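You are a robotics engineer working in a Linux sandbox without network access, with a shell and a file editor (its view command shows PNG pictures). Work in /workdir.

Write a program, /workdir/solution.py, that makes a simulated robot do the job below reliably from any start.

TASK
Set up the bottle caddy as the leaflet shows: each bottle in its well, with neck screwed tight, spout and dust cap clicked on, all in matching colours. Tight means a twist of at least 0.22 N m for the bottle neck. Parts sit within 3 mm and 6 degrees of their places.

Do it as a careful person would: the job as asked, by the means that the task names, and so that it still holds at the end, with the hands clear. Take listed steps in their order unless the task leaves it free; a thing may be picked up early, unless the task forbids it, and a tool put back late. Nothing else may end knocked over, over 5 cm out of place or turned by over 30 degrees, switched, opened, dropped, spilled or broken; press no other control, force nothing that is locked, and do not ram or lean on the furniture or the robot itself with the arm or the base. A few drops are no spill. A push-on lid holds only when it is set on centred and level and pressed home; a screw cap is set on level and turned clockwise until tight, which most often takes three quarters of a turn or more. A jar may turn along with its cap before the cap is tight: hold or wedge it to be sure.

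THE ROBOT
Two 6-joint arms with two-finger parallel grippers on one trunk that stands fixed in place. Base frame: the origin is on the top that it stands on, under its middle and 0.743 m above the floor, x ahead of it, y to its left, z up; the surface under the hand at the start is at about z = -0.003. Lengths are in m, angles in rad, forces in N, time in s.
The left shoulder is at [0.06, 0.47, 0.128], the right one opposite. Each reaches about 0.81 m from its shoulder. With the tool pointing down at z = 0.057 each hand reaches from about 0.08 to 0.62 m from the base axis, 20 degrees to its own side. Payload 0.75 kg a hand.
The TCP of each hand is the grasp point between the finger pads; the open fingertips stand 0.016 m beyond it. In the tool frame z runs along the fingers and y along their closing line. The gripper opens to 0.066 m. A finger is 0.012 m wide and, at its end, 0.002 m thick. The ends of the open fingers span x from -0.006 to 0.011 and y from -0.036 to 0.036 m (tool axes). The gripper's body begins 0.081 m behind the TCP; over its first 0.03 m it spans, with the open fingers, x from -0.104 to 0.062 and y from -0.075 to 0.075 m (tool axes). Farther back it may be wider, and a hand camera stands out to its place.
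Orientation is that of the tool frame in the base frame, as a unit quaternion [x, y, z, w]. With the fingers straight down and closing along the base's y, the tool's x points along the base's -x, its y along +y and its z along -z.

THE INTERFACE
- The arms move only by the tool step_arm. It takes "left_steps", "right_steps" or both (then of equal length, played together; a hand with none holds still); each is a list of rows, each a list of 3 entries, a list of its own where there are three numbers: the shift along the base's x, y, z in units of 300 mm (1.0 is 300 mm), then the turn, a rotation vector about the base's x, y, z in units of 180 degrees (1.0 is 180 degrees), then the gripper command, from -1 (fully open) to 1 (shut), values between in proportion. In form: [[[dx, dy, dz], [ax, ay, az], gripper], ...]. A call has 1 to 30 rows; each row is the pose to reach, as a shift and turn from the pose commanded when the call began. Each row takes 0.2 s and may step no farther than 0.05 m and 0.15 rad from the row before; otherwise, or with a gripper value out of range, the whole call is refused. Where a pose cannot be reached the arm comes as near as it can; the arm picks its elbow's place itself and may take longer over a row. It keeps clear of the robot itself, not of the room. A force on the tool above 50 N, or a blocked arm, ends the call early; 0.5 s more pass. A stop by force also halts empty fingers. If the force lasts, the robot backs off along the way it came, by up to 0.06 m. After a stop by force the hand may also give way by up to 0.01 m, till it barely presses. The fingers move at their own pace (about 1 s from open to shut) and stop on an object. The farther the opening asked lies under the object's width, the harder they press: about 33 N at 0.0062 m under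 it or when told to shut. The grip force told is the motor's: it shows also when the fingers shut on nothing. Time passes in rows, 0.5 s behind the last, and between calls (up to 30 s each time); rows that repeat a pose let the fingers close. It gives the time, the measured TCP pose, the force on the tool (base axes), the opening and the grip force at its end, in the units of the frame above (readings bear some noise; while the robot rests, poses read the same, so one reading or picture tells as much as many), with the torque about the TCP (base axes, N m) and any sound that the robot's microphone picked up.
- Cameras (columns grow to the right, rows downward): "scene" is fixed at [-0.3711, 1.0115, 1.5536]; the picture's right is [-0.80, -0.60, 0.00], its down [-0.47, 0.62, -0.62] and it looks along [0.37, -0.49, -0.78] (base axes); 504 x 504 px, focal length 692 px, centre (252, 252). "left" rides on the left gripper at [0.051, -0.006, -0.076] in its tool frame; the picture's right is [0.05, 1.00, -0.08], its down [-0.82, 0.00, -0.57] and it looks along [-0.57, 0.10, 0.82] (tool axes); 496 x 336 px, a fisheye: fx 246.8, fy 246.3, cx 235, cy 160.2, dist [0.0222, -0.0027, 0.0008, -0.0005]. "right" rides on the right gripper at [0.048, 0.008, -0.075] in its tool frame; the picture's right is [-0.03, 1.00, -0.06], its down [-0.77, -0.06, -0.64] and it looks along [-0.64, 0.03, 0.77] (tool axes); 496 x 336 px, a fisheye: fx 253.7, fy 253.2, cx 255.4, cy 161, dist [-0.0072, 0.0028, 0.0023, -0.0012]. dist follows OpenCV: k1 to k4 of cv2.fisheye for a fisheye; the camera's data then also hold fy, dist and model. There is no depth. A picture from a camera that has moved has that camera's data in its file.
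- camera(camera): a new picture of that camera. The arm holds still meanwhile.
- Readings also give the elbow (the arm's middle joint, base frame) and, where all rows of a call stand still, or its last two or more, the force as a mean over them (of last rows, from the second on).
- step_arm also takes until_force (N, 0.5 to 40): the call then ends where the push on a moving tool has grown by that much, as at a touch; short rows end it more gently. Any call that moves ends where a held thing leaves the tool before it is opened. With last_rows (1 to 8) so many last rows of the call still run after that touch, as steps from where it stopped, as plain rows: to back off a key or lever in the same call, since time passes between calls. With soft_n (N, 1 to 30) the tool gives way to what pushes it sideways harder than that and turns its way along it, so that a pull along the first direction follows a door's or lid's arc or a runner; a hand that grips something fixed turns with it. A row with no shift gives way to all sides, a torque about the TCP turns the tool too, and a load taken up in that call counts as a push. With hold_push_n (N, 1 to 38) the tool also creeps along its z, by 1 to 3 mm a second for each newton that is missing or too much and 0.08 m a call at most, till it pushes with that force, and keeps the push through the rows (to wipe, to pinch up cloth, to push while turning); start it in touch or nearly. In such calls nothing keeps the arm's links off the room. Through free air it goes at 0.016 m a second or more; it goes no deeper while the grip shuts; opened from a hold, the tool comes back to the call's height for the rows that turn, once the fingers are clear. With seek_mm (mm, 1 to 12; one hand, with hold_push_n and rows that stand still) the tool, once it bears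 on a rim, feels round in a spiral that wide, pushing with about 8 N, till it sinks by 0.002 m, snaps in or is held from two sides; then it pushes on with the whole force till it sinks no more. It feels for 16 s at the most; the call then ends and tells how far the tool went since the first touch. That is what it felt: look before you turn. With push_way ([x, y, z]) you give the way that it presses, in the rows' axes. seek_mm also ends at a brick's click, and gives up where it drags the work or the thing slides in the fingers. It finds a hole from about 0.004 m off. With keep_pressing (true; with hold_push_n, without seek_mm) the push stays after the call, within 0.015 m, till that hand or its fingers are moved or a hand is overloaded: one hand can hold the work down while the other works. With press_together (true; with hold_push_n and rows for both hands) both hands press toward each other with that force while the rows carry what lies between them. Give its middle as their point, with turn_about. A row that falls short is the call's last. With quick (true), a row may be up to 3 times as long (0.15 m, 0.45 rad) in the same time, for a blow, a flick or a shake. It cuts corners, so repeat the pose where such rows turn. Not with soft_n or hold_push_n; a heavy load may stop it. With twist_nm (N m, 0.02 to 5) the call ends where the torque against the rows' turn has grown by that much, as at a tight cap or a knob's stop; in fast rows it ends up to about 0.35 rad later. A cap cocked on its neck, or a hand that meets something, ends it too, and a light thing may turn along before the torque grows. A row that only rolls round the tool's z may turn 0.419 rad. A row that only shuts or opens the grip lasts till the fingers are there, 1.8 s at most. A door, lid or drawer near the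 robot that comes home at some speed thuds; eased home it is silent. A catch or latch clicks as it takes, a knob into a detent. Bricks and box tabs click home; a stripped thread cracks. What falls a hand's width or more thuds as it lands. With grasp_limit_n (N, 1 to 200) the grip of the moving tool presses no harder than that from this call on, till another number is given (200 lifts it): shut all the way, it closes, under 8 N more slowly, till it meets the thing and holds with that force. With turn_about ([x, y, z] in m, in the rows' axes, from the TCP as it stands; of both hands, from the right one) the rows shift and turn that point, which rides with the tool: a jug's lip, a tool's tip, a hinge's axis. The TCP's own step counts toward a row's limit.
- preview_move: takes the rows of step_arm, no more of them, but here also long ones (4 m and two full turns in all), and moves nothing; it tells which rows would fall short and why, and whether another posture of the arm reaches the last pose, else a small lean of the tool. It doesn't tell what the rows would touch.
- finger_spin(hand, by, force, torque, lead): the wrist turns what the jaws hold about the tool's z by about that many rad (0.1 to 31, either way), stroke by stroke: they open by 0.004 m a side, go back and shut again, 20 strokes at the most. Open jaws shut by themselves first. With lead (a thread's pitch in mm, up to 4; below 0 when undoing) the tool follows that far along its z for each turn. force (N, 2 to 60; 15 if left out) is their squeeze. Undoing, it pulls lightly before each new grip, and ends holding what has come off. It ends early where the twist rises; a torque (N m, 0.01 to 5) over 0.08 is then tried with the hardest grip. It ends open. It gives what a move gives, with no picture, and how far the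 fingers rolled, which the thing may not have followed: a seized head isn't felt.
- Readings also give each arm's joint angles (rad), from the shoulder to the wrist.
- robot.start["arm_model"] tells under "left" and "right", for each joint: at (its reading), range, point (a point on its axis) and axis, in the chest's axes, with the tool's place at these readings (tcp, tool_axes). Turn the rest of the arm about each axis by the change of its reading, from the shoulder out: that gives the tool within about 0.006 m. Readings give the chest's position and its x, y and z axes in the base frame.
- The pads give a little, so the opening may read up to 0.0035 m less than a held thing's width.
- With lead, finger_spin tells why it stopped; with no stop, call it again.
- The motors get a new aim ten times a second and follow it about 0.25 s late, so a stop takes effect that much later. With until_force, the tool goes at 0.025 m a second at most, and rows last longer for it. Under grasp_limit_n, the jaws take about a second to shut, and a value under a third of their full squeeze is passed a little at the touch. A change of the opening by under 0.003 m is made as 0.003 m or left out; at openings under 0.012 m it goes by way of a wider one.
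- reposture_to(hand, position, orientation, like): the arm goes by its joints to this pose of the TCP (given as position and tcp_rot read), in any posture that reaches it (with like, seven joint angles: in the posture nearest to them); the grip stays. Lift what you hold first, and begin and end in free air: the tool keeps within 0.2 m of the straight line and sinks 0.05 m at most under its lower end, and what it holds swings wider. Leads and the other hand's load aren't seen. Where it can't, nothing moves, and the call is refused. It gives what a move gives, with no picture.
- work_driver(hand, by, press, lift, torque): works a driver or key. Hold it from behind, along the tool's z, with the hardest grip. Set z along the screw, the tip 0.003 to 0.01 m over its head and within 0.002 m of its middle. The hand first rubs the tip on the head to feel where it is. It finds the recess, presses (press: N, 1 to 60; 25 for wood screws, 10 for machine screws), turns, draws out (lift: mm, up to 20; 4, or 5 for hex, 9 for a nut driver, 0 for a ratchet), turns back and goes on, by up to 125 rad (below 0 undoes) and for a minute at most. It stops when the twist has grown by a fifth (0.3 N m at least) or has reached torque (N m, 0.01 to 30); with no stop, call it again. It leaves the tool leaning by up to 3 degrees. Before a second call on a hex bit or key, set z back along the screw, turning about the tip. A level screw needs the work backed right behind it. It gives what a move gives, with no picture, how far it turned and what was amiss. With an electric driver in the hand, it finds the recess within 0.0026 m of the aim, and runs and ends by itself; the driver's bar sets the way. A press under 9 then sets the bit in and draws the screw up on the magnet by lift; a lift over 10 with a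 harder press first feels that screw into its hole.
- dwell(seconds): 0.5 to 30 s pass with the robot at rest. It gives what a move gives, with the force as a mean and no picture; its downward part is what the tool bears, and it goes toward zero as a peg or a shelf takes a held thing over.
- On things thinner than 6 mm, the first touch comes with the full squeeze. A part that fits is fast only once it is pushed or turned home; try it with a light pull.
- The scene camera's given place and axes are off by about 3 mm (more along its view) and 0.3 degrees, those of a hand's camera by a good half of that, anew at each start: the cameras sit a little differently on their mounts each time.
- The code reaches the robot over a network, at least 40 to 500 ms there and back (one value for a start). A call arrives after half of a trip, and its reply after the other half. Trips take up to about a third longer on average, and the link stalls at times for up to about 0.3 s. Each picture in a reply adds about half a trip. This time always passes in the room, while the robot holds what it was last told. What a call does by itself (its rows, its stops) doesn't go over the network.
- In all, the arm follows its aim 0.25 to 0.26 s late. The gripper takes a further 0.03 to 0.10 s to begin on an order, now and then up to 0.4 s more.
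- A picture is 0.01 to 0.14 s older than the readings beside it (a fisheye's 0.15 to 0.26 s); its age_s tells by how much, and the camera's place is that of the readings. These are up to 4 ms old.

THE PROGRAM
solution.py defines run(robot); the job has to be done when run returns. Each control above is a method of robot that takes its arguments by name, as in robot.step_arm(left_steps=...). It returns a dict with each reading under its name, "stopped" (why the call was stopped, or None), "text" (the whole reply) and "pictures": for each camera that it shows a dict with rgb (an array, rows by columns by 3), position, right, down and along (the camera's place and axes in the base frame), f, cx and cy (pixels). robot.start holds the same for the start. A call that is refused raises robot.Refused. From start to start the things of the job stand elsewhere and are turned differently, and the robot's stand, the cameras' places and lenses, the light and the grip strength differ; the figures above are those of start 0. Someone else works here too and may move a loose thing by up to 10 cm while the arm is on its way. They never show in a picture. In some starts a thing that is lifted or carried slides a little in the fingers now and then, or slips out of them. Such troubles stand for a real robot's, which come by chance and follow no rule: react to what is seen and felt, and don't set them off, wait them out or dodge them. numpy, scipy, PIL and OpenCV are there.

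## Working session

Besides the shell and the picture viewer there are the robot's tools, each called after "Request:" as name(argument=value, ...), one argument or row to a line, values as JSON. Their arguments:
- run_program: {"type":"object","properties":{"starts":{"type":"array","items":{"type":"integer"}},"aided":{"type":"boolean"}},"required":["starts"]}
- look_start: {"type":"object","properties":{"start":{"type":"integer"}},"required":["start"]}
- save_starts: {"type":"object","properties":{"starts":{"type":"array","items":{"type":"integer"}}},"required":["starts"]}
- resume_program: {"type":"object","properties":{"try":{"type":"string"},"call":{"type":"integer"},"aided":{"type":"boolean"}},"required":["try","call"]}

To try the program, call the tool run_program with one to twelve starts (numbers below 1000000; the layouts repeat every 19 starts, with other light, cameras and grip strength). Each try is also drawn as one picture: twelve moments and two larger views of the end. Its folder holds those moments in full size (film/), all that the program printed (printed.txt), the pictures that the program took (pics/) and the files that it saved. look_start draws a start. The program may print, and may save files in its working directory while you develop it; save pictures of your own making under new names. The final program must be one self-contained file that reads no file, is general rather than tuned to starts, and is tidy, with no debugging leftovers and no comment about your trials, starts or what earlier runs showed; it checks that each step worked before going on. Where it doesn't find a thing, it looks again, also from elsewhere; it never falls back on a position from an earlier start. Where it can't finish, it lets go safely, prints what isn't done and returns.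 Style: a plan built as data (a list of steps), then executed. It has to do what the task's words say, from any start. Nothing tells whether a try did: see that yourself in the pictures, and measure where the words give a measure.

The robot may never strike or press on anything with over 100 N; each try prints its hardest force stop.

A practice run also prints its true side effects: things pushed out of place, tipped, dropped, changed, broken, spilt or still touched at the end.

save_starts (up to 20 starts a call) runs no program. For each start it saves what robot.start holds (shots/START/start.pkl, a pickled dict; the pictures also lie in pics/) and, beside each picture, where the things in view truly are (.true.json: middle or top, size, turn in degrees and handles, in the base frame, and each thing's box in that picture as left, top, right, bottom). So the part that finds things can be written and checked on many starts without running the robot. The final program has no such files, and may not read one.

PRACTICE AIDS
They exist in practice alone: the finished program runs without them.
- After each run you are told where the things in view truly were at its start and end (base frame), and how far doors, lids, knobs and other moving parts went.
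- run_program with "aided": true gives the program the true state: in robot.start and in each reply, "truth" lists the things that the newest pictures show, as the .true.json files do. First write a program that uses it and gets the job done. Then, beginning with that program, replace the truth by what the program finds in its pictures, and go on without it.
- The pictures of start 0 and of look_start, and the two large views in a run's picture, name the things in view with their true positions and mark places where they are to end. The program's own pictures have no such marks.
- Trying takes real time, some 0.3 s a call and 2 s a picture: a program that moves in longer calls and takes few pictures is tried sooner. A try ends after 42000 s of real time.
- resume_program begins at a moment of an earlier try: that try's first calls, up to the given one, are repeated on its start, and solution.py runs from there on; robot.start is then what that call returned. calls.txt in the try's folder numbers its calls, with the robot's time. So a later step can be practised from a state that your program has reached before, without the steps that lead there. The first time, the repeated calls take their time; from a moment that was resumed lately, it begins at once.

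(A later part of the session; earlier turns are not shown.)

```bash
cd /workdir && cat src/20_arm.py
```

```text
# ---------------------------------------------------------------- arms

UPPER_ARM, FOREARM, HAND = np.array([0.05955, 0.0, 0.3]), 0.3, 0.19974
FULL_OPENING = 0.066
JOINT_PLAY = np.array([2.7, 10.8, 6.0, 2.0, 2.4, 3.3]) * 1e-3  # how far friction lets a joint trail its aim
JOINT_DROOP = np.array([0.0, 2.6, 2.1, 17.0, 13.0, 0.0]) * 1e-3  # rad for each N m of the arm's own weight
JOINT_LOW = np.array([-2.6, -1.7, 0.38, -2.95, 0.2, -2.98])
JOINT_HIGH = np.array([2.6, 1.19, 3.0, 2.95, 2.16, 2.98])

# The arm's bulk as spheres (x, y, z, radius), in the frames of its links; a finger's from its inner face.
UPPER_BULK = np.array([[0, 0, 170, 35], [0, 0, 230, 35], [10, 0, 290, 45], [60, 0, 300, 52]]) * MM
FORE_BULK = np.array([[0, 0, z, 40] for z in (60, 110, 160, 210, 255)]) * MM
HAND_BULK = np.array([[x, y, -93, 18] for x in (-10, 10) for y in (-60, -30, 0, 30, 60)] + [
    [-14, 0, -115, 36], [-92, 0, -115, 34], [-58, 0, -125, 28], [52, 0, -86, 23], [35, 0, -112, 22],
    [0, 0, -150, 38], [0, 0, -195, 42]]) * MM
FINGER_BULK = np.array([[x, 1 + 0.23 * up, 16 - up, 1.2 + 0.21 * up] for up in (1.5, 5, 10, 17, 27, 40, 57, 76)
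                        for x in (-1 - 0.22 * up, 8 + 0.13 * up)] + [[x, 37, -63, 15] for x in (-10, 14)]) * MM


def hand_bulk(opening):
    finger = FINGER_BULK + [0, opening / 2, 0, 0]
    return np.vstack([HAND_BULK, finger, finger * [1, -1, 1, 1]])


class Link:
    """The connection to the robot, with its newest readings."""

    def __init__(self, robot):
        self.robot, self.reading = robot, robot.start

    def __call__(self, control, **arguments):
        try:
            reply = getattr(self.robot, control)(**arguments)
        except self.robot.Refused as refusal:
            raise Setback(f"{control} was refused: {refusal}") from refusal
        if "left_position" in reply:
            self.reading = reply
        return reply


class Arm:
    """One arm. Joint angles and poses are the true ones: the readings plus the calibrated offsets."""

    def __init__(self, link, side):
        self.link, self.side, self.sign = link, side, 1 if side == "left" else -1
        self.shoulder = np.add(link.reading["chest position"], link.reading["arm_model"][side]["point"][1]).round(3)
        self.offset, self.footing = np.zeros(6), np.zeros(3)  # errors of the joint readings and the shoulder's place
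        self.opening, self.shunned = FULL_OPENING, []  # shunned are the tool poses at which something went wrong
        self.load, self.hold = None, None  # the part in the hand, and its pose in the tool frame
        self.told_mount = inverse(self.read_pose()) @ camera_pose(link.reading["pictures"][side])
        self.mount, self.balance = self.told_mount, np.ones(3, np.float32)
        self.meant = self.aim = self.joints  # where the arm is to be, and what the motors were told for that
        self.lead, self.trim = np.zeros((2, 6))  # what the aim holds against friction, and against errors seen

    def start_anew(self):
        """Commands the arm to stay where it is, so that the motors' aim is known exactly from here on."""
        self.meant, self.lead, self.trim = self.joints, np.zeros(6), np.zeros(6)
        self.aim = self.aim_for(self.meant)
        told = shift(-self.footing) @ self.tool(self.aim)
        with suppress(Setback):
            self.link("reposture_to", hand=self.side, position=told[:3, 3].tolist(), like=self.read("joint angles").tolist(),
                      orientation=Rotation.from_matrix(told[:3, :3]).as_quat().tolist())

    def read(self, name):
        return np.array(self.link.reading[f"{self.side}_{name}"])

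    def read_pose(self):
        return pose(Rotation.from_quat(self.read("tcp_rot")).as_matrix(), self.read("position"))

    def read_joints(self):
        told = np.delete(self.read("joint angles"), 2) * [-self.sign, 1, 1, -self.sign, 1, -self.sign]
        solved = self.joints_for(shift(self.footing) @ self.read_pose())
        return (told + solved) / 2 if np.abs(told - solved).max() < 0.02 else told

    @property
    def joints(self):
        return self.read_joints() + self.offset

    @property
    def pose(self):
        return self.tool(self.joints)

    @property
    def width(self):
        return float(self.read("gripper_width"))

    @property
    def twist(self):
        """The torque against a clockwise turn of the tool, in N m."""
        return -self.read("moment") @ self.read_pose()[:3, 2]

    def links(self, q):
        """Poses of the upper arm, forearm, wrist and tool."""
        upper = shift(self.shoulder + self.footing) @ turn(Z, q[..., 0]) @ turn(Y, q[..., 1])
        fore = upper @ shift(UPPER_ARM) @ turn(Y, q[..., 2])
        wrist = fore @ shift(Z * FOREARM) @ turn(Z, q[..., 3]) @ turn(Y, q[..., 4])
        return upper, fore, wrist, wrist @ turn(Z, q[..., 5]) @ shift(Z * HAND)

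    def tool(self, q):
        return self.links(q)[3]

    def bulk(self, q, opening, *loads):
        """Middles and radii of the spheres that fill the arm, the hand and what it holds."""
        upper, fore, _, tool = self.links(q)
        parts = [(upper, UPPER_BULK), (fore, FORE_BULK), (tool, np.vstack([hand_bulk(opening), *loads]))]
        return (np.concatenate([carry(link, spheres[:, :3]) for link, spheres in parts], -2),
                np.concatenate([spheres[:, 3] for _, spheres in parts]))

    def joints_for(self, tool):
        """Elbow-up joint angles; out of reach the elbow is straight, which lies beyond its limit."""
        wrist = tool[..., :3, 3] - HAND * tool[..., :3, 2] - self.shoulder - self.footing
        span, upper = length(wrist), length(UPPER_ARM)
        waist = np.arctan2(wrist[..., 1], wrist[..., 0])
        slope = np.arctan2(length(wrist[..., :2]), wrist[..., 2])
        rise = np.arccos(np.clip((upper ** 2 + span ** 2 - FOREARM ** 2) / (2 * upper * span), -1, 1))
        fore = slope + np.arccos(np.clip((FOREARM ** 2 + span ** 2 - upper ** 2) / (2 * FOREARM * span), -1, 1))
        lean = slope - rise - np.arctan2(UPPER_ARM[0], UPPER_ARM[2])
        m = turn(Y, -fore) @ turn(Z, -waist) @ tool
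        return np.stack([waist, lean, fore - lean, np.arctan2(m[..., 1, 2], m[..., 0, 2]),
                         np.arccos(np.clip(m[..., 2, 2], -1, 1)), np.arctan2(m[..., 2, 1], -m[..., 2, 0])], -1)

    def within_reach(self, tool):
        """The pose, drawn toward the shoulder as far as the arm's length demands."""
        wrist = tool[..., :3, 3] - HAND * tool[..., :3, 2] - self.shoulder - self.footing
        return shift(unit(wrist) * (0.6005 - length(wrist)).clip(None, 0)[..., None]) @ tool

    def leeway(self, q):
        """How far, in rad, the joints are from their limits, the wrist from the waist and the hand from the forearm."""
        out = FOREARM * np.sin(q[..., 1] + q[..., 2]) + UPPER_ARM[2] * np.sin(q[..., 1]) + UPPER_ARM[0] * np.cos(q[..., 1])
        fold = np.arccos(-0.73 * np.sin(q[..., 4]) * np.cos(q[..., 5]) - 0.68 * np.cos(q[..., 4]))
        return np.min([(q - JOINT_LOW).min(-1), (JOINT_HIGH - q).min(-1), 4 * (out - 0.1), fold - 0.55], 0)

    def route(self, start, goal, room, margin=15 * MM):
        """A path of joint angles to the goal on which room(q) keeps the margin, or as much as its ends have."""
        ends, rng = np.array([start, goal]), np.random.default_rng(0)
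        cramped, lever = room(ends) - 2 * MM, np.array([0.5, 0.5, 0.4, 0.2, 0.2, 0.1])

        def passable(a, b):
            way = np.linspace(a, b, 3 + int(length((b - a) * lever) / 0.02))
            wanted = (cramped + 0.15 * (length((way[:, None] - ends) * lever) - 0.02).clip(0)).min(1)
            return (room(way) > np.minimum(margin, wanted)).all()

        if passable(*ends):
            return ends[1:]
        lifted = [self.joints_for(shift(Z * lift) @ self.tool(ends)) for lift in (0.04, 0.08, 0.13, 0.2)]
        random = np.linspace(*ends, 240) + rng.normal([0, -0.15, -0.1, 0, 0, 0], 0.25, (240, 6)) * rng.uniform(0.4, 2, (240, 1))
        nodes = np.vstack([*lifted, random])
        nodes = np.vstack([ends, nodes[(self.leeway(nodes) > 0) & (room(nodes) > 1.5 * margin)]])
        cost, checked = length((nodes[:, None] - nodes) * lever) + 0.05, set()
        for _ in range(900):
            before = dijkstra(cost, indices=1, return_predecessors=True)[1]
            way = [0]
            while way[-1] not in (1, -9999):
                way.append(before[way[-1]])
            if way[-1] != 1:
                break
            for a, b in set(zip(way, way[1:])) - checked:
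                if not passable(nodes[a], nodes[b]):
                    cost[a, b] = cost[b, a] = 0
                    cost[[a, b]] *= 1.01
                    break
                checked.add((a, b))
            else:
                return nodes[way[1:]]
        raise Setback(f"the {self.side} arm has no free way")

    def jacobian(self, q, tip):
        """How a point of the tool frame shifts and turns with each joint."""
        return np.hstack(gap(self.tool(q + np.eye(6) * 1e-6) @ shift(tip), self.tool(q) @ shift(tip))).T / 1e-6

    def aim_for(self, q):
        """The aim that holds the arm's weight at these joint angles."""
        upper, fore, _, tool = self.links(q[..., None, :] + np.eye(7, 6) * 1e-6)
        energy = 7.8 * upper[..., 2, :] @ [0.02, 0, 0.2, 1] + 7.4 * fore[..., 2, :] @ [0, 0, 0.17, 1]
        energy += 7.8 * tool[..., 2, :] @ [0, 0, -0.13, 1]
        return q - self.offset + self.trim + JOINT_DROOP * (energy[..., :6] - energy[..., 6:]) / 1e-6

    def send(self, aims, **options):
        """Runs the motors through these aims, one row each."""
        for first in range(0, len(aims), 25):
            batch = np.array(aims[first:first + 25])
            moves, spins = gap(self.tool(batch), self.tool(self.aim))
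            grip = float(np.clip(1 - 2 * self.opening / FULL_OPENING, -1, 1))
            rows = [[(m / 0.3).tolist(), (s / np.pi).tolist(), grip] for m, s in zip(moves, spins)]
            reply = self.link("step_arm", **{f"{self.side}_steps": rows}, **options)
            self.aim = batch[-1]
            if reply["stopped"] or "out of reach" in reply["text"]:
                self.start_anew()
                raise Setback(f"the {self.side} arm did not get there: {reply['stopped'] or 'out of reach'}")
        return reply

    def glide(self, path, pace=1.0, free=True, **options):
        """Follows a path of joint angles, easing in and out, with each aim ahead by the joint's play."""
        path = np.vstack([self.meant, path])
        path = np.vstack([np.linspace(a, b, 2 + int(np.abs(b - a).max() / 0.05))[:-1]
                          for a, b in zip(path, path[1:])] + [path[-1]])
        tools = self.tool(path)
        moves, spins = gap(tools[1:], tools[:-1])
        rows = np.max([length(moves) / 0.036, length(spins) / 0.115, np.abs(np.diff(path, axis=0)).max(1) / 0.18], 0)
        way = np.append(0, np.cumsum(rows + 1e-9))
        for count in itertools.count(2):
            k = np.arange(count)
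            speed = np.minimum(pace, np.minimum(0.35 * (k + 1), 0.04 * 2.2 ** np.minimum(k[::-1], 9)))
            if speed.sum() >= way[-1]:
                break
        marks = np.append(0, np.cumsum(speed)) / speed.sum() * way[-1]
        stops = np.stack([np.interp(marks, way, column) for column in path.T], 1)
        aims = self.aim_for(stops[1:])
        for aim, step in zip(aims, np.diff(stops, axis=0)):
            self.lead = np.clip(self.lead + 4 * step, -JOINT_PLAY, JOINT_PLAY)
            aim += self.lead
        self.meant = path[-1]
        self.send([*aims, aims[-1]], **options)
        if free:
            self.trim += 0.4 * (self.meant - self.joints)
        note("        glide", count, (gap(self.pose, tools[-1])[0] / MM).round(1), ((self.joints - path[-1]) * 1e3).round(1))

    def line(self, goal, pace=0.5, free=True):
        """Takes the tool straight to a pose; free tells that it will touch nothing."""
        path = self.joints_for(between(self.tool(self.meant), self.within_reach(goal), 9))
        if self.leeway(path[1:]).min() < min(-0.1, self.leeway(path[0])) or np.abs(np.diff(path, axis=0)).max() > 0.5:
            raise Setback(f"the {self.side} arm cannot go straight to a pose")
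        self.glide(path[1:], pace, free)

    def settle(self, goal, tip=np.zeros(3)):
        """Goes to a nearby pose, then works off what is left at the tip with the joints that have least play."""
        goal, ease, weight = self.within_reach(goal), np.array([0.4, 0.2, 0.4, 1, 1, 0]), np.array([1, 1, 0.45])
        self.line(goal, 0.3)
        for _ in range(3):
            miss = (carry(goal, tip) - carry(self.pose, tip)).clip(-2.5 * MM, 2.5 * MM) * weight
            if length(miss) < 0.9 * MM:
                break
            rates = self.jacobian(self.joints, tip)[:3] * ease * weight[:, None]
            step = 0.8 * ease * (rates.T @ np.linalg.solve(rates @ rates.T + 1e-3 * np.eye(3), miss))
            self.trim += step
            self.send([self.aim + step])
        note("        settle", _, ((carry(goal, tip) - carry(self.pose, tip)) / MM).round(1))

    def lower(self, goal):
        """Lowers the tool to a pose in short steps, till something bears it. Returns how far above the pose that is."""
        above = (self.pose - goal)[2, 3]
        for left in np.arange(0, (self.tool(self.meant) - goal)[2, 3] - MM, 4 * MM)[::-1]:
            self.line(shift(Z * left) @ goal, 0.15, free=False)
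            before, above = above, (self.pose - goal)[2, 3]
            note("      lower", left / MM, ((self.pose - goal)[:3, 3] / MM).round(1), self.read("force"))
            if above > left + 4 * MM and above > before - 1.5 * MM:
                break
        return above

    def push_till_snap(self):
        """Bears down harder and harder, keeping the tool over the same spot. Returns whether something snapped in."""
        start, snapped = self.tool(self.meant), False
        for _ in range(25):
            sunk = (start - self.pose)[2, 3]
            if snapped or sunk > 14 * MM or length(self.read("force")) > 40:
                break
            step = self.joints_for(shift(-Z * (sunk + 3.5 * MM)) @ start) - self.joints
            snapped = "snap" in self.send([self.aim + step])["text"]
            note("      push", ((self.pose - start)[:3, 3] / MM).round(1), self.read("force"))
        self.send(np.linspace(self.aim, self.aim_for(self.joints), 4))
        self.meant, self.lead = self.joints, np.zeros(6)
        return snapped

    def grip(self, opening, **options):
        """Moves the fingers, with the joints at ease."""
        self.opening, lead, self.lead = opening, self.lead, np.zeros(6)
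        self.send([self.aim - lead] * (6 if opening else 10), **options)
```

```bash
cd /workdir && cat src/30_view.py src/40_calib.py src/45_sight.py src/55_parts.py
```

```text
# ---------------------------------------------------------------- pictures

def wedge(*levels):
    """The planes round some rectangles, each given as z, least and most x, least and most y in mm."""
    corners = [[x, y, z] for z, *sides in levels for x in sides[:2] for y in sides[2:]]
    return np.resize(np.unique(ConvexHull(np.multiply(corners, MM)).equations.round(6), axis=0), (12, 4))


FINGER = np.array([wedge((16, -2, 9, 0, 2), (-30, -20, 21, 3, 21), (-62, -32, 32, 5, 33)),
                   wedge((-46, -24, 27, 20, 52), (-85, -24, 27, 5, 52)),
                   wedge((-77, -45, 20, -40, 80), (-105, -120, 20, -40, 80))])


def camera_pose(picture):
    axes = np.column_stack([picture["right"], picture["down"], picture["along"]])
    return pose(Rotation.from_matrix(axes).as_matrix(), picture["position"])


class View:
    """A hand camera's picture, with the arm's state when it was taken."""

    def __init__(self, arm, picture):
        self.arm, self.rgb, self.width = arm, picture["rgb"], arm.width
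        self.focal = np.array([picture["f"], picture["fy"]])
        self.centre = np.array([picture["cx"], picture["cy"]]) - 0.5
        self.lens = np.append(np.array(picture["dist"])[::-1], 1)
        self.reading = arm.joints_for(shift(arm.footing) @ camera_pose(picture) @ inverse(arm.told_mount))
        self.patches, self.load, self.hold = {}, arm.load, arm.hold
        self.place()

    def place(self):
        self.tool = self.arm.tool(self.reading + self.arm.offset)
        self.pose = self.tool @ self.arm.mount

    @property
    def eye(self):
        return self.pose[:3, 3]

    def pixels(self, local):
        """Where points given in the camera's frame show."""
        radius = length(local[..., :2]) + 1e-12
        angle = np.arctan2(radius, local[..., 2])
        bent = angle * np.polyval(self.lens, np.minimum(angle, 1.3) ** 2)
        return local[..., :2] * (bent / radius)[..., None] * self.focal + self.centre

    def project(self, points):
        return self.pixels((points - self.eye) @ self.pose[:3, :3])

    def bearings(self, pixels):
        """Unit rays through pixels, in the camera's frame."""
        flat = (pixels - self.centre) / self.focal
        angle = bent = length(flat) + 1e-12
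        for _ in range(4):
            angle = bent / np.polyval(self.lens, np.minimum(angle, 1.3) ** 2)
        return np.concatenate([flat * (np.sin(angle) / bent)[..., None], np.cos(angle)[..., None]], -1)

    def rays(self, pixels):
        return self.bearings(pixels) @ self.pose[:3, :3].T

    def in_field(self, pixels, margin=2):
        inside = ((pixels > margin) & (pixels < np.array(self.rgb.shape[1::-1]) - 1 - margin)).all(-1)
        return inside & (length((pixels - self.centre) / self.focal) < 1.04)

    def to_fingers(self, rays, grown=0.5 * MM):
        """How far each ray runs till it meets the camera's own gripper."""
        eye, rays = self.arm.mount[:3, 3], rays @ self.tool[:3, :3]
        return np.min([entry(FINGER, eye * mirror - Y * self.width / 2, rays * mirror, grown).min(0)
                       for mirror in ([1, 1, 1], [1, -1, 1])], 0)

    def sees(self, points, things=(), grown=1.5 * MM):
        """Which points are in the picture, with neither the fingers nor these things in front of them."""
        rays, distance = unit(points - self.eye), length(points - self.eye)
        seen = self.in_field(self.project(points))
        seen[seen] = self.to_fingers(rays[seen]) > distance[seen]
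        for thing in things:
            thing = thing.at(self.tool @ self.hold) if thing is self.load else thing
            near = seen & (length(np.cross(rays, thing.centre - self.eye)) < thing.reach)
            if near.any():
                seen[near] = thing.entry(self.eye, rays[near], grown).min(0) > distance[near]
        return seen

    def clear_mask(self):
        rows, columns = np.indices(self.rgb.shape[:2])[:, 2::4, 2::4]
        pixels = np.column_stack([columns.ravel(), rows.ravel()])
        clear = self.in_field(pixels, 0) & np.isinf(self.to_fingers(self.rays(pixels), 2 * MM))
        return np.kron(clear.reshape(rows.shape), np.ones((4, 4), np.uint8))

    def colours(self, pixels):
        """The white-balanced colours at any pixels, whole or not."""
        flat = np.resize(pixels.astype(np.float32), (pixels.size // 2048 + 1, 1024, 2))
        found = cv2.remap(self.rgb, flat, None, cv2.INTER_LINEAR, borderMode=cv2.BORDER_REPLICATE)
        return found.reshape(-1, 3)[:pixels.size // 2].reshape(pixels.shape[:-1] + (3,)) * self.arm.balance
# ---------------------------------------------------------------- calibration

def match_features(views):
    """Picture number and bearing of every feature, and the pairs of features that look alike."""
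    sift = cv2.SIFT_create(nfeatures=900, contrastThreshold=0.012, enable_precise_upscale=True)
    bearings, looks = [], []
    for view in views:
        keys, look = sift.detectAndCompute(cv2.cvtColor(view.rgb, cv2.COLOR_RGB2GRAY), view.clear_mask())
        look = np.zeros((0, 128), np.float32) if look is None else look
        bearings.append(view.bearings(np.array([key.pt for key in keys]).reshape(-1, 2)))
        looks.append(np.sqrt(look / (look.sum(1, keepdims=True) + 1e-9)))
    first = np.cumsum([0] + [len(look) for look in looks])
    pairs = []
    for i, j in itertools.combinations([k for k, look in enumerate(looks) if len(look) > 1], 2):
        unlike = 1 - looks[i] @ looks[j].T
        best, nearest = unlike.argmin(1), np.partition(unlike, 1, axis=1)
        good = np.flatnonzero((nearest[:, 0] < 0.6 * nearest[:, 1]) & (unlike.argmin(0)[best] == np.arange(len(best))))
        pairs.append(np.column_stack([good + first[i], best[good] + first[j]]))
    return np.repeat(np.arange(len(views)), np.diff(first)), np.vstack(bearings), np.vstack(pairs)


def intersect(eyes, rays, track):
    """The point nearest to the rays of each track, and by what angle each ray misses its point."""
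    across = np.eye(3) - rays[:, :, None] * rays[:, None, :]
    gather = coo_matrix((np.ones(len(track)), (track, np.arange(len(track))))).tocsr()
    normal = (gather @ across.reshape(-1, 9)).reshape(-1, 3, 3) + 1e-9 * np.eye(3)
    points = np.linalg.solve(normal, (gather @ dot(across, eyes[:, None]))[..., None])[..., 0]
    return points, unit(points[track] - eyes) - rays


def mount_from_fingertips(arm, views):
    """The camera's mount, shifted so that the corners of the open fingertips lie where the pictures show them."""
    view, inward = views[0], np.array([1, -1])
    tips = np.array([8.3, 0, 16]) * MM - np.outer(inward, Y) * (np.mean([v.width for v in views]) / 2 + 0.25 * MM)
    patch = np.stack(np.meshgrid(*[np.arange(-24, 24, 0.25)] * 2), -1)
    corners = []
    for expected, way in zip(view.pixels(carry(inverse(arm.told_mount), tips)), inward):
        grey = cv2.GaussianBlur(np.mean([v.colours(expected + patch).mean(2) for v in views], 0), (0, 0), 1)
        finger = patch[grey < np.percentile(grey, [2, 70]).mean()]
        corners.append(expected + finger[np.argsort(finger @ [way, -1])[-6:]].mean(0))
    step = solve(lambda x: view.pixels(carry(inverse(shift(x) @ arm.told_mount), tips)) - corners,
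                 np.zeros(3), [3 * MM] * 3, [100] * 3, 0.3)
    note("tips", (step / MM).round(1), (view.pixels(carry(inverse(shift(step) @ arm.told_mount), tips)) - corners).ravel().round(1))
    return shift(step) @ arm.told_mount


def calibrate(arms, views):
    """Finds the joint offsets and camera mounts under which the pictures agree. Returns the points seen."""
    source, bearings, pairs = match_features(views)
    owner = np.array([arms.index(view.arm) for view in views])
    readings = np.array([view.reading for view in views])
    spread = np.tile(np.r_[np.array([0.7, 0.7, 0.7, 4, 3, 3]) * DEG, [0.05 * MM] * 3, [0.3 * DEG] * 3, [2 * MM] * 3], 2)
    mounts = [mount_from_fingertips(arm, [view for view in views if view.arm is arm]) for arm in arms]

    def sights(x, features):
        cameras = np.empty((len(views), 4, 4))
        for k, (arm, own) in enumerate(zip(arms, x.reshape(2, 15))):
            tools = shift(own[12:] - arm.footing) @ arm.tool(readings[owner == k] + own[:6])
            cameras[owner == k] = nudged(tools, own[6:12]) @ mounts[k]
        cameras = cameras[source[features]]
        return cameras[:, :3, 3], dot(cameras[:, :3, :3], bearings[features, None])

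    def skew_miss(x):
        (eye_a, ray_a), (eye_b, ray_b) = sights(x, pairs[:, 0]), sights(x, pairs[:, 1])
        base = unit(eye_b - eye_a)
        side_a, side_b = np.cross(base, ray_a), np.cross(base, ray_b)
        return (dot(side_a, ray_b) / np.sqrt(dot(side_a, side_a) + dot(side_b, side_b) + 1e-9))[:, None]

    def agreeing(x, limit):
        points, miss = intersect(*sights(x, pairs.ravel()), np.arange(pairs.size) // 2)
        return pairs[(length(miss).reshape(-1, 2).max(1) < limit) & (length(points) < 2)]

    x = np.zeros(30)
    pairs = agreeing(x, 8 * DEG)
    x = solve(skew_miss, x, spread, np.geomspace(0.08, 0.003, 12), 0.004)
    pairs = agreeing(x, 0.006)
    label = connected_components(coo_matrix((np.ones(len(pairs)), pairs.T), (len(source),) * 2), directed=False)[1]
    features = np.unique(pairs)
    for limit in (0.03, 0.008, 0.005):
        track = np.unique(label[features], return_inverse=True)[1]
        features = features[length(intersect(*sights(x, features), track)[1]) < limit]
        features = features[np.bincount(label[features])[label[features]] > 1]
        if len(features) < 300:
            raise Setback("the pictures show too little to calibrate the arms")
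        track = np.unique(label[features], return_inverse=True)[1]
        x = solve(lambda x: intersect(*sights(x, features), track)[1], x, spread, [0.003] * 2, 0.003)
    for arm, own, mount in zip(arms, x.reshape(2, 15), mounts):
        arm.meant = arm.meant + own[:6] - arm.offset
        arm.offset, arm.mount, arm.footing = own[:6], nudged(np.eye(4), own[6:12]) @ mount, own[12:]
    for view in views:
        view.place()
    points, miss = intersect(*sights(x, features), track)
    note("calib", len(pairs), (owner[source[pairs[:, 0]]] != owner[source[pairs[:, 1]]]).sum(), len(features), np.median(length(miss)) * 230, "\n", (x.reshape(2, 15) / np.r_[[DEG] * 6, [MM] * 3, [DEG] * 3, [MM] * 3]).round(2))
    return points[np.bincount(track) > 2]
# ---------------------------------------------------------------- fitting shapes to pictures

# Hue and its leeway in degrees, and the saturations between which a colour begins to count.
TINTS = {"green": (108, 30, 0.15, 0.5), "orange": (27, 11, 0.35, 0.85), "red": (-5, 14, 0.25, 0.65),
         "yellow": (47, 11, 0.35, 0.85), "copper": (14, 16, 0.35, 0.75), "walnut": (18, 14, 0.1, 0.35),
         "beech": (26, 9, 0.2, 0.6), "white": (0, 999, 0.4, 0.05)}
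Edges = namedtuple("Edges", "view points pixels normals coloured")


def likeness(rgb, colour):
    """From 0 to 1, how much these white-balanced pixels look like the colour."""
    hue, leeway, pale, vivid = TINTS[colour]
    hsv = cv2.cvtColor(rgb.astype(np.float32).reshape(1, -1, 3), cv2.COLOR_RGB2HSV).reshape(rgb.shape)
    off = np.abs((hsv[..., 0] - hue + 180) % 360 - 180) / leeway
    return np.exp(-off ** 3) * ((hsv[..., 1] - pale) / (vivid - pale)).clip(0, 1) * ((hsv[..., 2] - 15) / 30).clip(0, 1)


def outline(thing, view, others):
    """The edges of the thing that the view should show. Normals point away from the coloured side."""
    shape, eye = thing.shape, thing.local(view.eye)
    lines = shape.edges(eye)
    crease = np.arange(len(lines))[::-1] < shape.creases
    seen = entry(shape.planes, eye, unit(lines[:, :3] - eye), -0.4 * MM).min(0) > length(lines[:, :3] - eye)
    points, ways, crease = lines[seen, :3], lines[seen, 3:], crease[seen]
    aside = unit(np.cross(points - eye, ways)) * MM

    def beside(offset):
        """0 for nothing, 1 for a plain and 2 for a coloured piece, so many mm to the side of each point."""
        hit = entry(shape.planes, eye, unit(points + offset * aside - eye))
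        return np.isfinite(hit.min(0)) * (1 + shape.coloured[hit.argmin(0)])

    behind, ahead = beside(-0.45), beside(0.45)
    aside[ahead > behind] *= -1
    coloured = (behind == 2) != (ahead == 2)
    keep = np.where(coloured, beside(-2.5 * length(eye) / view.focal[0] / MM) == 2, (behind != ahead) | crease)
    keep[keep] = view.sees(thing.world(points[keep]), others)
    pixels, along, out = [view.project(thing.world((points + step)[keep])) for step in (0, ways * 1e-4, aside)]
    normals = unit(along - pixels)[:, ::-1] * [1, -1]
    normals *= np.sign(dot(normals, out - pixels))[:, None]
    return Edges(view, points[keep], pixels, normals, coloured[keep])


def feel(edges, colour, reach):
    """How many pixels along each normal the picture's edge lies, and from 0 to 1 how distinct it is."""
    steps = np.arange(-int(2 * reach) - 4, int(2 * reach) + 5) / 2
    line = edges.pixels[:, None] + steps[:, None] * edges.normals[:, None]
    along = edges.normals[:, None, ::-1] * [0.7, -0.7]
    strip = edges.view.colours(np.array([line - along, line + along])).mean(0)
    change = length(strip[:, 5:-1] + strip[:, 4:-2] - strip[:, 2:-4] - strip[:, 1:-5]) / (strip.mean((1, 2))[:, None] + 30)
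    like = likeness(strip, colour)
    strength = np.where(edges.coloured[:, None], 2.6 * np.sqrt(change * (like[:, :-6] - like[:, 6:]).clip(0)), 1.6 * change)
    peak = (change[:, 1:-1] >= change[:, :-2]) & (change[:, 1:-1] > change[:, 2:])
    strength = strength[:, 1:-1] * peak
    rows, best = np.arange(len(strip)), (strength * (1 - 0.6 * (steps[4:-4] / reach) ** 2)).argmax(1)
    before, at, after = [change[rows, best + k] for k in range(3)]
    fine = ((after - before) / (4 * at - 2 * before - 2 * after + 1e-9)).clip(-0.5, 0.5)
    return steps[4 + best] + fine / 2, strength[rows, best].clip(0, 1)


def fit(thing, views, others, spread, reaches=(8, 4, 2, 1), axes=np.eye(3)):
    """Moves the thing till its edges meet those in the pictures, looking so many mm far in each round.

    spread is how sure its pose is: mm along and degrees about the axes, then percent of its size.
    Returns the moved thing and the share of its outline that the pictures confirm.
    """
    pivot, x, score = pose(axes, thing.centre), np.zeros(7), 0.0
    spread, hung = np.multiply(spread, [MM] * 3 + [DEG] * 3 + [0.01]) + 1e-7, inverse(pivot) @ thing.pose

    def moved(x):
        return Thing(thing.kind, thing.colour, nudged(pivot, x[:6]) @ hung, thing.size * (1 + x[6]), thing.shape)

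    def misses(x):
        guess = moved(x)
        return np.concatenate([(dot(e.view.project(guess.world(e.points)) - e.pixels, e.normals) - offset)
                               for e, offset, _ in felt])[:, None]

    for reach in reaches:
        outlines = [e for e in (outline(moved(x), view, others) for view in views) if len(e.points) > 4]
        if not outlines:
            return thing, 0.0
        spans = [max(2.0, reach * MM * e.view.focal[0] / length(thing.centre - e.view.eye)) for e in outlines]
        felt = [(e, *feel(e, thing.colour, span)) for e, span in zip(outlines, spans)]
        strength = np.concatenate([s for _, _, s in felt])
        x = solve(misses, x, spread, np.mean(spans) * np.array([1.0, 0.45]), 0.6 * np.mean(spans) / (strength[:, None] + 1e-3))
    coloured = np.concatenate([e.coloured for e in outlines]) + 0.3
    return moved(x), (coloured * strength / (1 + (misses(x)[:, 0] / 1.1) ** 4)).sum() / (coloured.sum() + 8)
# ---------------------------------------------------------------- finding the parts

# How each kind of part can rest on a top: the angle of its axis from the vertical. The first is the usual one.
RESTS = {"bottle": (0, 90), "jigger": (0, 88, 180), "neck": (0, 112, 90, 180), "spout": (90, 107, 71, 0), "cap": (91.5, 0, 180)}
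PARTS = [(kind, colour) for kind in RESTS for colour in (["copper"] if kind == "jigger" else COLOURS)]
FOUND, SURE = 0.3, 0.58  # the least score of a thing that is there, and a score that no other thing reaches
FLAT = [10, 10, 2, 0.5, 0.5, 30, 0]  # how sure the pose of a part on the table is


def nearest(views, point, others, count):
    """The views that show the point from nearest by."""
    return sorted((v for v in views if v.sees(point[None], others)[0]), key=lambda v: length(v.eye - point))[:count]


def resting(part, tilt, yaw, spot):
    """The part as it rests on a top, with its middle above the spot."""
    part = part.at(turn(Z, yaw) @ turn(Y, tilt * DEG))
    low = np.append(part.centre[:2], part.bottom)
    return part.at(shift(spot - low) @ part.pose)


def flipped(part):
    return part.at(part.pose @ shift(Z * part.height) @ turn(Y, np.pi))


def patches(view, colour):
    """The ray to the middle and the solid angle of each patch of a colour in the picture."""
    if colour not in view.patches:
        like = likeness(cv2.GaussianBlur(view.rgb, (0, 0), 0.8) * view.arm.balance, colour) * view.clear_mask()
        found = []
        for level in (0.42, 0.56, 0.7):
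            mask = cv2.morphologyEx((like > level).astype(np.uint8), cv2.MORPH_OPEN, np.ones((3, 3)))
            _, _, stats, middles = cv2.connectedComponentsWithStats(cv2.morphologyEx(mask, cv2.MORPH_CLOSE, np.ones((7, 7))))
            found.append(np.column_stack([middles, stats[:, 4] / view.focal.prod()])[1:])
        view.patches[colour] = np.vstack(found)
    return view.rays(view.patches[colour][:, :2]), view.patches[colour][:, 2]


def sightings(part, views, others, count):
    """Level shifts that take the resting part to where most pictures show a patch of its colour and size."""
    sections = part.shape.pieces[part.shape.coloured].reshape(-1, 6)
    radii, heights = breadth(sections, COMPASS[::6]).max(1) * part.size, sections[:, 2]
    middle, area = part.world(Z * np.average(heights, weights=radii)), 2 * radii.mean() * np.ptp(heights) * part.size
    spots, sources = [], []
    for k, view in enumerate(views):
        rays, angles = patches(view, part.colour)
        distance = (middle[2] - view.eye[2]) / rays[:, 2].clip(None, -0.01)
        points, share = view.eye + rays * distance[:, None], angles * distance ** 2 / area
        good = (distance < 0.6) & (share > 0.15) & (share < 2.6) & view.sees(points, others, 0)
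        spots += list((points + unit(rays * [1, 1, 0]) * 0.02 * (part.kind == "bottle"))[good])
        sources += [k] * good.sum()
    spots, sources, found = np.reshape(spots, (-1, 3)), np.array(sources), []
    while len(spots) and len(found) < count:
        near = np.exp(-(length(spots[:, None] - spots) / (0.4 * part.reach + 3 * MM)) ** 2)
        near = near[sum(near[sources == k].max(0) for k in set(sources)).argmax()]
        found.append(np.average(spots, 0, near) - middle)
        spots, sources = spots[near < 0.05], sources[near < 0.05]
    return found


def colour_share(part, views, others):
    """How much of the part's coloured surface shows its colour."""
    shares = [0.0]
    for edges in (outline(part, view, others) for view in views):
        inside = (edges.pixels - 3 * edges.normals)[edges.coloured]
        shares += list(likeness(edges.view.colours(inside), part.colour) > 0.25) if len(inside) else []
    return np.mean(shares)


def open_end(cap, views, others):
    """Above 0 where the pictures show the cap's dark hole at its foot, below 0 where they show it at its top."""
    ring, vote = COMPASS[::2], 0.0
    for view, (height, sign) in itertools.product(views, [(0, 1), (cap.shape.height, -1)]):
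        end = cap.world(Z * height)
        facing = -sign * unit(view.eye - end) @ cap.axis
        pixels = facing * 0.01 * view.focal[0] / length(view.eye - end)
        if facing > 0.25 and view.sees(end[None], others)[0]:
            middle, lip = [view.colours(view.project(cap.world(Z * height + ring * r * MM))).max(1) for r in (2, 6.6)]
            vote += sign * min(pixels, 10) * np.clip(0.8 - np.median(middle) / np.percentile(lip, 60), -0.2, 0.2)
    return vote


def find_part(part, views, others, level, tilts, count):
    """The best match for the part in the pictures, and its score. level(point) is the table's height."""
    best, reach = (0.0, None), part.reach / MM
    for tilt in tilts:
        base = resting(part, tilt, 0, Z * level(0.3 * X))
        lying = 0 < tilt < 180
        yaws = np.arange(0, 360, 60) if lying else [0, 30, 60] if part.kind == "bottle" else [0]
        for move in sightings(base, views, others, count):
            if best[0] > SURE:
                break
            middle = move + base.world(Z * part.shape.pieces[part.shape.coloured][..., 2].mean())
            close = nearest(views, middle, others, 7)
            place = shift(move + Z * (level(middle) - level(0.3 * X)) - middle) @ base.pose
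            spread = [15, 15, 8 if lying else 2, 3, 3, 40, 0] if lying else FLAT
            tries = [fit(part.at(shift(middle) @ turn(Z, yaw * DEG) @ place), close[:4], others, spread, (3 + reach / 6, 5, 3)) for yaw in yaws]
            guess, score = fit(max(tries, key=lambda t: t[1])[0], close, others, spread, (5, 3, 1))
            score *= colour_share(guess, close, others)
            note("      ", part, guess.centre, len(close), score)
            best = max(best, (score, guess), key=lambda b: b[0])
    if best[1] and part.kind == "cap" and open_end(best[1], views, others) < 0:
        return flipped(best[1]), best[0]
    return best[::-1]
```

```bash
cd /workdir && cat src/57_room.py src/60_hands.py
```

```text
# ---------------------------------------------------------------- the room

CELL = 3 * MM
GRID = np.dstack(np.meshgrid(np.arange(-0.2, 0.85, CELL), np.arange(-0.75, 0.75, CELL), -5 * MM)).astype(np.float32)


def fixture(kind, pieces, place=np.eye(4), colour="beech"):
    return Thing(kind, colour, place, shape=Shape(pieces, step=15))


POLE = fixture("pole", lathe((-10, 57), (50, 57), (100, 32), (110, 20), (900, 20)))


def top_view(views):
    """The table's top, as the median of the pictures at each point of GRID."""
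    points, layers = GRID.reshape(-1, 3), []
    for view in views:
        pixels = view.project(points).astype(np.float32).reshape(GRID.shape[:2] + (2,))
        seen = (cv2.remap(view.clear_mask(), pixels, None, cv2.INTER_NEAREST) > 0) & (length(GRID - view.eye) < 0.6)
        layers.append(np.where(seen[..., None], view.colours(pixels), np.inf).astype(np.float32))
    layers = np.sort(layers, axis=0)
    middle = np.take_along_axis(layers, np.isfinite(layers).sum(0)[None] // 2, 0)[0]
    return np.where(np.isfinite(middle), middle, 0)


def find_oblong(picture, allowed, sizes, angles):
    """Pose and half sides of the rectangle whose four sides show best in the allowed part of the top view."""
    smooth = np.log(cv2.GaussianBlur(picture, (0, 0), 0.8) + 20)
    down, across = np.gradient(smooth, axis=(0, 1))
    best = (-1,)
    for angle in angles:
        axes = turn(Z, angle)[:2, :2].T
        contrast = [np.tanh(length(across * way[0] + down * way[1]) / 0.14) * allowed for way in axes]
        for half in sizes:
            score, span = allowed * 1.0, int(length(half) / CELL) + 2
            for k, side in itertools.product((0, 1), (-1, 1)):
                ends = (side * half[k] * axes[k] + np.outer([-0.9, 0.9], half[1 - k] * axes[1 - k])) / CELL + span
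                line = cv2.line(np.zeros((2 * span + 1,) * 2, np.float32), *ends.round().astype(int).tolist(), 1)
                score *= cv2.filter2D(contrast[k].astype(np.float32), -1, line / line.sum()).clip(0.02) ** (k + 1)
            if score.max() > best[0]:
                best = score.max(), shift(GRID.reshape(-1, 3)[score.argmax()]) @ turn(Z, angle), half
    return best[1:]


def paper_edge(place, views, sideways):
    """At which of these places along its foot the upright white sheet ends."""
    spots = carry(place, (np.outer(sideways, Y)[:, None] + np.outer(np.arange(10, 110, 5), Z * MM)).reshape(-1, 3))
    seen = np.array([view.sees(spots) & (length(view.eye - spots) < 0.5) for view in views])
    white = np.array([likeness(view.colours(view.project(spots)), "white") for view in views])
    share = np.divide(*[np.reshape(tally, (len(views), len(sideways), -1)).sum((0, 2)) for tally in (white * seen, seen + 1e-9)])
    return sideways[2 + np.argmax(share[:-4] - np.maximum.accumulate(share[::-1])[::-1][4:])]


def find_leaflet(points, views):
    """The leaflet is the leaning plane that holds most of the points seen."""
    points = points[(points[:, 2] > 0.01) & (length(points - [0.55, 0, 0.12]) < 0.45)]
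    trios = np.random.default_rng(0).choice(points, (300, 3))
    normals = unit(np.cross(trios[:, 1] - trios[:, 0], trios[:, 2] - trios[:, 0]))
    on = (np.abs(normals @ points.T - dot(normals, trios[:, 0])[:, None]) < 2 * MM) & (np.abs(normals[:, :1]) > 0.5)
    points = points[on[on.sum(1).argmax()]]
    normal = np.linalg.eigh(np.cov(points.T))[1][:, 0]
    across = unit(np.cross(Z, normal * np.sign(normal[0])))
    place = frame(np.cross(normal * np.sign(normal[0]), across), across, points.mean(0))
    low, high = np.percentile(carry(inverse(place), points), [0.5, 99.5], axis=0)
    foot = -(place[2, 3] + 5 * MM) / place[2, 2]
    right, left = [paper_edge(place @ shift(Z * foot), views, y + way * np.arange(-5, 45) * MM) for y, way in ((low[1], -1), (high[1], 1))]
    sheet = block(1, (left - right) / 2 / MM + 2, 0, (high[2] - foot) / MM + 18)
    note("leaflet", (low[1] - right) / MM, (left - high[1]) / MM, (left - right) / MM)
    return fixture("leaflet", sheet, place @ shift([MM, (left + right) / 2, foot]), "white")


def balance_white(arm, leaflet, views):
    spots = np.random.default_rng(0).uniform(-0.9, 0.9, (300, 3)) * [0, leaflet.shape.radius, leaflet.height / 2]
    spots = leaflet.world(spots + Z * leaflet.height / 2)
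    paper = np.vstack([v.colours(v.project(spots))[v.sees(spots)] for v in views if v.arm is arm and leaflet.local(v.eye)[0] < -0.1])
    arm.balance = arm.balance / np.median(paper / (paper.mean(1, keepdims=True) + 1e-6), axis=0).astype(np.float32)


class Room:
    """The furniture and the parts, as the pictures show them."""

    def __init__(self, arms, views):
        self.leaflet = find_leaflet(calibrate(arms, views), views)
        for arm in arms:
            balance_white(arm, self.leaflet, views)
        picture = top_view(views)
        self.caddy = self.find_caddy(picture, views, 14)
        self.find_furniture(picture, arms)
        self.parts = {key: Thing(*key, shift(0.3 * X), self.caddy.size) for key in PARTS}
        self.lost, self.fitted = list(self.parts.values()), []  # the parts not found, and those that are on their seats
        self.racks, self.slope = [], np.array([0, 0, self.caddy.pose[2, 3]])
        self.find_lost(views)
        self.find_level()
        self.racks = [self.find_rack(kind, side, picture, views) for kind, side in (("peg rack", 1), ("socket rack", -1))]
        self.wells = self.read_labels(views)
        note(setattr(self, "picture", picture.clip(0, 255).astype("u1")), self.slope, self.wells)

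    def find_caddy(self, picture, views, askew):
        middle = (np.abs(GRID[..., :2] - [0.29, 0]) < [0.16, 0.34]).all(-1)
        plate = breadth(SHAPES["caddy"].pieces[0, 0], np.array([X, Y]))
        place, half = find_oblong(picture, middle, np.outer(np.arange(0.9, 1.11, 0.025), plate), (np.arange(-askew, askew + 1, 2) - 90) * DEG)
        caddy, score = fit(Thing("caddy", "walnut", place, half[0] / plate[0]), views, [self.leaflet],
                           [9, 9, 6, 0.1, 0.1, 3, 3], (8, 5, 3, 2, 1))
        note("caddy", caddy.pose[:3, 3], gap(caddy.pose, turn(Z, -np.pi / 2))[1] / DEG, caddy.size, score)
        if score < FOUND:
            raise Setback("the caddy is not in the pictures")
        return caddy

    def find_furniture(self, picture, arms):
        yaw = np.arctan2(self.caddy.pose[1, 1], self.caddy.pose[0, 1])
        place = find_oblong(picture, picture.any(2), [np.array([0.4, 0.6])], yaw + np.arange(-4, 4.1, 0.5) * DEG)[0]
        place[2, 3] = self.caddy.pose[2, 3]
        self.table = fixture("table", block(400, 600, -100, 0), place)
        stand = block(75, self.leaflet.shape.radius / MM, 0, 3, x=75)
        self.fixtures = [self.leaflet, fixture("stand", stand, frame(Z, self.leaflet.pose[:3, 1], self.leaflet.pose[:3, 3])),
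                         fixture("wall", block(900, 100, 0, 900, y=-695), place), POLE,
                         fixture("counter", block(900, 100, 0, 200, y=760) + block(100, 900, 0, 250, x=530), place)]
        for arm in arms:
            base = block(160, 110, 0, 6, x=-48) + lathe((0, 106), (24, 106), (24, 86), (100, 86), (175, 72))
            self.fixtures.append(fixture("base", base + block(60, 55, 0, 80, x=-110), shift(arm.shoulder * [1, 1, 0])))

    def find_lost(self, views):
        """Looks for the lost parts: first for the plain cases, then at more places, then in any way of resting."""
        for least, count, rests in ((SURE, 3, 1), (0.45, 9, 1), (FOUND, 6, None)):
            for part in list(self.lost):
                found, score = find_part(part, views, self.others(), self.level, RESTS[part.kind][:rests], count)
                note("found", part, score, found and found.centre, found and found.axis)
                if score > least:
                    part.pose = found.pose
                    self.lost.remove(part)

    def confirm(self, guess, views, others):
        """A part as the views show it near this guess, and the score of that."""
        close = nearest(views, guess.centre, others, 5)
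        found, score = fit(guess, close, others, [8, 8, 8, 6, 6, 15, 0], (10, 5, 2, 1))
        return found, score * colour_share(found, close, others)

    def relocate(self, part, views):
        """Finds the part where it was, on its seat or anywhere on the table, or else counts it as lost."""
        others = self.others(part)
        tries = [self.confirm(guess, views, others) for guess in (part, part.at(self.seat(part)))]
        if max(score for _, score in tries) < SURE:
            tries.append(find_part(part, views, others, self.level, RESTS[part.kind], 3))
        found, score = max(tries, key=lambda pair: pair[1])
        note("relocate", part, [round(float(s), 2) for _, s in tries], part.centre, found.centre, found.axis, [snap(found, v, others) for v in views[:3]])
        self.lost = [other for other in self.lost if other is not part]
        if score > FOUND:
            part.pose = found.pose
        else:
            self.lost.append(part)

    def renew(self, views):
        """Finds the caddy and the loose parts anew."""
        caddy, score = fit(self.caddy, views, self.others(self.caddy), FLAT)
        self.caddy.pose = (caddy if score > FOUND else self.find_caddy(top_view(views), views, 44)).pose
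        for part in self.fitted:
            part.pose = self.seat(part)
        self.lost += [part for part in self.loose() if self.confirm(part, views, self.others(part))[1] < FOUND]
        self.find_lost(views)

    def missing(self, view):
        """The loose parts that this view should show plainly, and doesn't."""
        near = [part for part in self.loose() if part is not view.load and length(part.centre - view.eye) < 0.25 + 4 * part.reach]
        return [part for part in near if view.sees(part.spheres()[:, :3], self.others(part)).all()
                and colour_share(part, [view], self.others(part)) < 0.4 and self.confirm(part, [view], self.others(part))[1] < 0.12]

    def find_level(self):
        """The table's top is where the caddy and the standing parts have their feet."""
        feet = np.array([t.pose[:3, 3] for t in [self.caddy, *self.parts.values()] if t.axis[2] > 0.9])
        self.slope = solve(lambda x: feet[:, :2] @ x[:2, None] + x[2] - feet[:, 2:], self.slope, [0.01] * 3, [9 * MM, 2 * MM], MM)
        self.table.pose = frame(np.append(-self.slope[:2], 1), self.table.pose[:3, 1], self.on_table(self.table.centre))

    def find_rack(self, kind, side, picture, views):
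        allowed = clearance(GRID[:, :, None] + Z * 9 * MM, np.zeros(1), self.others()) > 7 * MM
        allowed &= (GRID[..., 1] * side > 0) & (np.abs(self.table.local(GRID)[..., :2]) < [0.39, 0.59]).all(-1)
        plate = breadth(SHAPES[kind].pieces[0, 0], np.array([X, Y])) * self.caddy.size
        places = [find_oblong(picture, allowed, [plate], angles)[0] for angles in np.arange(0, 180, 3).reshape(6, -1) * DEG]
        for _ in range(3):
            racks = [Thing(kind, "beech", pose(p[:3, :3], self.on_table(p[:3, 3])), self.caddy.size) for p in places]
            rack, score = max((fit(rack, nearest(views, rack.centre, [], 7), self.others(), FLAT, (9, 5, 2)) for rack in racks),
                              key=lambda found: found[1])
            note(kind, score, rack.centre)
            places = nudged(rack.pose, np.vstack([np.zeros(6), np.kron([[1], [-1]], np.diag([0.012, 0.01, 0, 0, 0, 0.1])[[0, 1, 5]])]))
        return rack

    def read_labels(self, views):
        """Where along the caddy each colour's well is, by the labels on their fronts."""
        front = np.array([[x, -34.6, z] for x in np.arange(-24, 25, 3) for z in (21, 25, 29, 33)])
        match = np.zeros((4, 4))
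        for view, k in itertools.product(views, range(4)):
            spots = self.caddy.world((front + X * WELLS[k]) * MM)
            seen = view.sees(spots, self.others(self.caddy)) & (unit(spots - view.eye) @ self.caddy.pose[:3, 1] > 0.2)
            match[k] += [likeness(view.colours(view.project(spots)), colour) @ seen for colour in COLOURS]
        note(match.round())
        return {COLOURS[c]: WELLS[k] for k, c in zip(*linear_sum_assignment(-match))}

    def level(self, points):
        return points[..., :2] @ self.slope[:2] + self.slope[2]

    def on_table(self, points):
        return points * [1, 1, 0] + self.level(points)[..., None] * Z

    def seat(self, part):
        """The pose in which the part is to end."""
        place = [self.wells.get(part.colour, RING), 0, WELL_FLOOR + SEATS[part.kind].height]
        return self.caddy.pose @ shift(np.multiply(place, MM * self.caddy.size))

    def base(self, part):
        """What the part goes onto, as one thing, and all else that may hide it."""
        if part.kind not in BASES:
            return self.caddy.at(self.caddy.pose), self.others(self.caddy)
        below = [other for other in self.fitted if other.colour == part.colour and other is not part]
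        place = self.seat(self.parts["bottle", part.colour])
        return Thing("bottle", part.colour, place, part.size, BASES[part.kind]), self.others(*below)

    def loose(self):
        return [part for part in self.parts.values() if part not in self.fitted + self.lost]

    def others(self, *left_out):
        """All that is known to stand on the table or round it, but for these things."""
        return [t for t in [self.caddy, *self.fixtures, *self.racks, *self.parts.values()] if t not in [*left_out, *self.lost]]
# ---------------------------------------------------------------- moving and looking

# Hand poses for the left arm, mirrored for the right one: x, y, z, yaw and pitch in degrees.
HOME = (0.36, 0.40, 0.28, 0, 0)
SURVEY = [(0.43, 0.27, 0.31, 70, 40), (0.38, 0.26, 0.31, 85, 20), (0.33, 0.38, 0.28, 110, -20), (0.12, 0.07, 0.29, 0, 10),
          (0.15, 0.11, 0.30, 0, -20), (0.18, 0.08, 0.24, 10, -20), (0.48, 0.15, 0.25, 0, -20), (0.14, 0.19, 0.28, -150, 40),
          (0.23, 0.15, 0.32, -150, 40), (0.48, 0.08, 0.28, -170, 40), (0.48, 0.18, 0.27, -140, 40),
          (0.48, 0.32, 0.29, -180, 40), (0.45, 0.46, 0.31, -90, 30), (0.43, 0.10, 0.24, -70, -30), (0.39, 0.36, 0.26, -40, -10)]

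# The space in which a loose part may stand, and what the arms keep out of till they have seen the room.
CLUTTER = fixture("clutter", block(900, 900, -100, 120))
UNSEEN = [CLUTTER, fixture("wall", block(900, 100, 0, 900, y=-650)), fixture("counter", block(900, 100, 0, 170, y=750)),
          fixture("leaflet", block(10, 330, 0, 340), shift([0.43, 0.03, 0]) @ turn(Y, 30 * DEG)), POLE]


def stance(arm, x, y, z, yaw, pitch):
    return shift([x, y * arm.sign, z]) @ turn(Z, yaw * arm.sign * DEG) @ turn(Y, np.pi + pitch * DEG)


class Hands:
    """Both arms, and the model of the room that they move in. One arm works while the other waits at HOME."""

    def __init__(self, robot):
        self.link = Link(robot)
        self.arms = [Arm(self.link, "left"), Arm(self.link, "right")]
        self.room, self.busy = None, self.arms[1]
        for arm in self.arms:
            arm.start_anew()

    def space(self, arm, *more):
        """A function that tells how much room the arm and its load have at any joint angles."""
        things = [self.room.table, *self.room.others(arm.load), *more] if self.room else UNSEEN
        loads = [arm.load.at(arm.hold).spheres()] if arm.load else []
        return lambda q: clearance(*arm.bulk(q, max(arm.width, arm.opening), *loads), things)

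    def aloft(self, arm, q):
        """Joint angles near these at which the arm is above all loose parts."""
        lifts, swings = np.meshgrid(np.arange(0, 0.26, 0.02), np.arange(0, 0.8, 0.05))
        tries = arm.joints_for(arm.within_reach(shift(lifts[..., None] * Z) @ arm.tool(q))) - swings[..., None] * np.eye(6)[1]
        cost = lifts + 0.6 * swings + 9 * (0.02 - self.space(arm, CLUTTER)(tries)).clip(0) + 9 * (arm.leeway(tries) < 0)
        return tries.reshape(-1, 6)[cost.argmin()]

    def travel(self, arm, tool):
        """Takes the arm up, and over the loose parts to above a pose."""
        goal = arm.joints_for(arm.within_reach(tool))
        if self.busy is not arm:
            self.travel(self.busy, stance(self.busy, *HOME))
            self.busy = arm
        start = self.aloft(arm, arm.meant)
        arm.glide([*arm.route(arm.meant, start, self.space(arm)),
                   *arm.route(start, self.aloft(arm, goal), self.space(arm, CLUTTER))])

    def reach(self, arm, tool):
        arm.glide(arm.route(arm.meant, arm.joints_for(arm.within_reach(tool)), self.space(arm)))

    def look(self, arm):
        view = View(arm, self.link("camera", camera=arm.side)["pictures"][arm.side])
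        if arm.load:
            arm.load.pose = view.tool @ arm.hold
        return view

    def survey(self):
        """Looks over the whole table, and makes or renews the model of it."""
        views = []
        for arm, place in itertools.product(self.arms, SURVEY + [HOME]):
            arm.opening = arm.opening if arm.load else FULL_OPENING
            self.travel(arm, stance(arm, *place))
            views.append(self.look(arm))
        note(setattr(self, "overview", views))
        if self.room:
            self.room.renew(views)
        else:
            self.room = Room(self.arms, views)

    def look_round(self, point, others):
        """Views of a point from up to three sides."""
        sides = turn(Z, np.arange(0, 360, 20) * DEG)[:, None] @ turn(Y, np.array([160, 180, 200, 225]) * DEG)
        tools, options, views = shift(point) @ sides.reshape(-1, 4, 4) @ shift([0.035, 0, -0.18]), [], []
        for arm in (arm for arm in self.arms if not arm.load):
            arm.opening, q = FULL_OPENING, arm.joints_for(tools)
            for tool in tools[(arm.leeway(q) > 0.03) & (self.space(arm, CLUTTER)(q) > 0.02)]:
                eye = carry(tool, arm.mount[:3, 3])
                hidden = any(thing.entry(eye, unit(point - eye)[None]).min() < length(point - eye) - 0.02 for thing in others)
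                options.append((arm, tool, eye, hidden))

        def worth(arm, _, eye, hidden):
            return min([0.14] + [length(eye - view.eye) for view in views]) - 0.03 * (arm is not self.busy) - hidden

        for _ in range(min(3, len(options))):
            arm, tool, *_ = max(options, key=lambda option: worth(*option))
            self.travel(arm, tool)
            views.append(self.look(arm))
        return views

    def locate(self, part):
        """Looks for the part round where it was last known to be. Returns the views."""
        over_caddy = self.room.caddy.entry(part.centre, -Z[None]).min() < np.inf
        point = np.append(part.centre[:2], min(part.centre[2], self.room.seat(part)[2, 3] if over_caddy else 0.03))
        views = self.look_round(point, self.room.others(part))
        self.room.relocate(part, views)
        return views

    def come_over(self, arm, tool):
        """Takes the arm to above a pose, and makes sure from there that nothing has been moved."""
        self.travel(arm, tool)
        for part in self.room.missing(self.look(arm)):
            before = part.centre
            self.locate(part)
            if part in self.room.lost or length(part.centre - before) > 8 * MM:
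                raise Setback(f"the {part} has been moved")
            self.travel(arm, tool)
```

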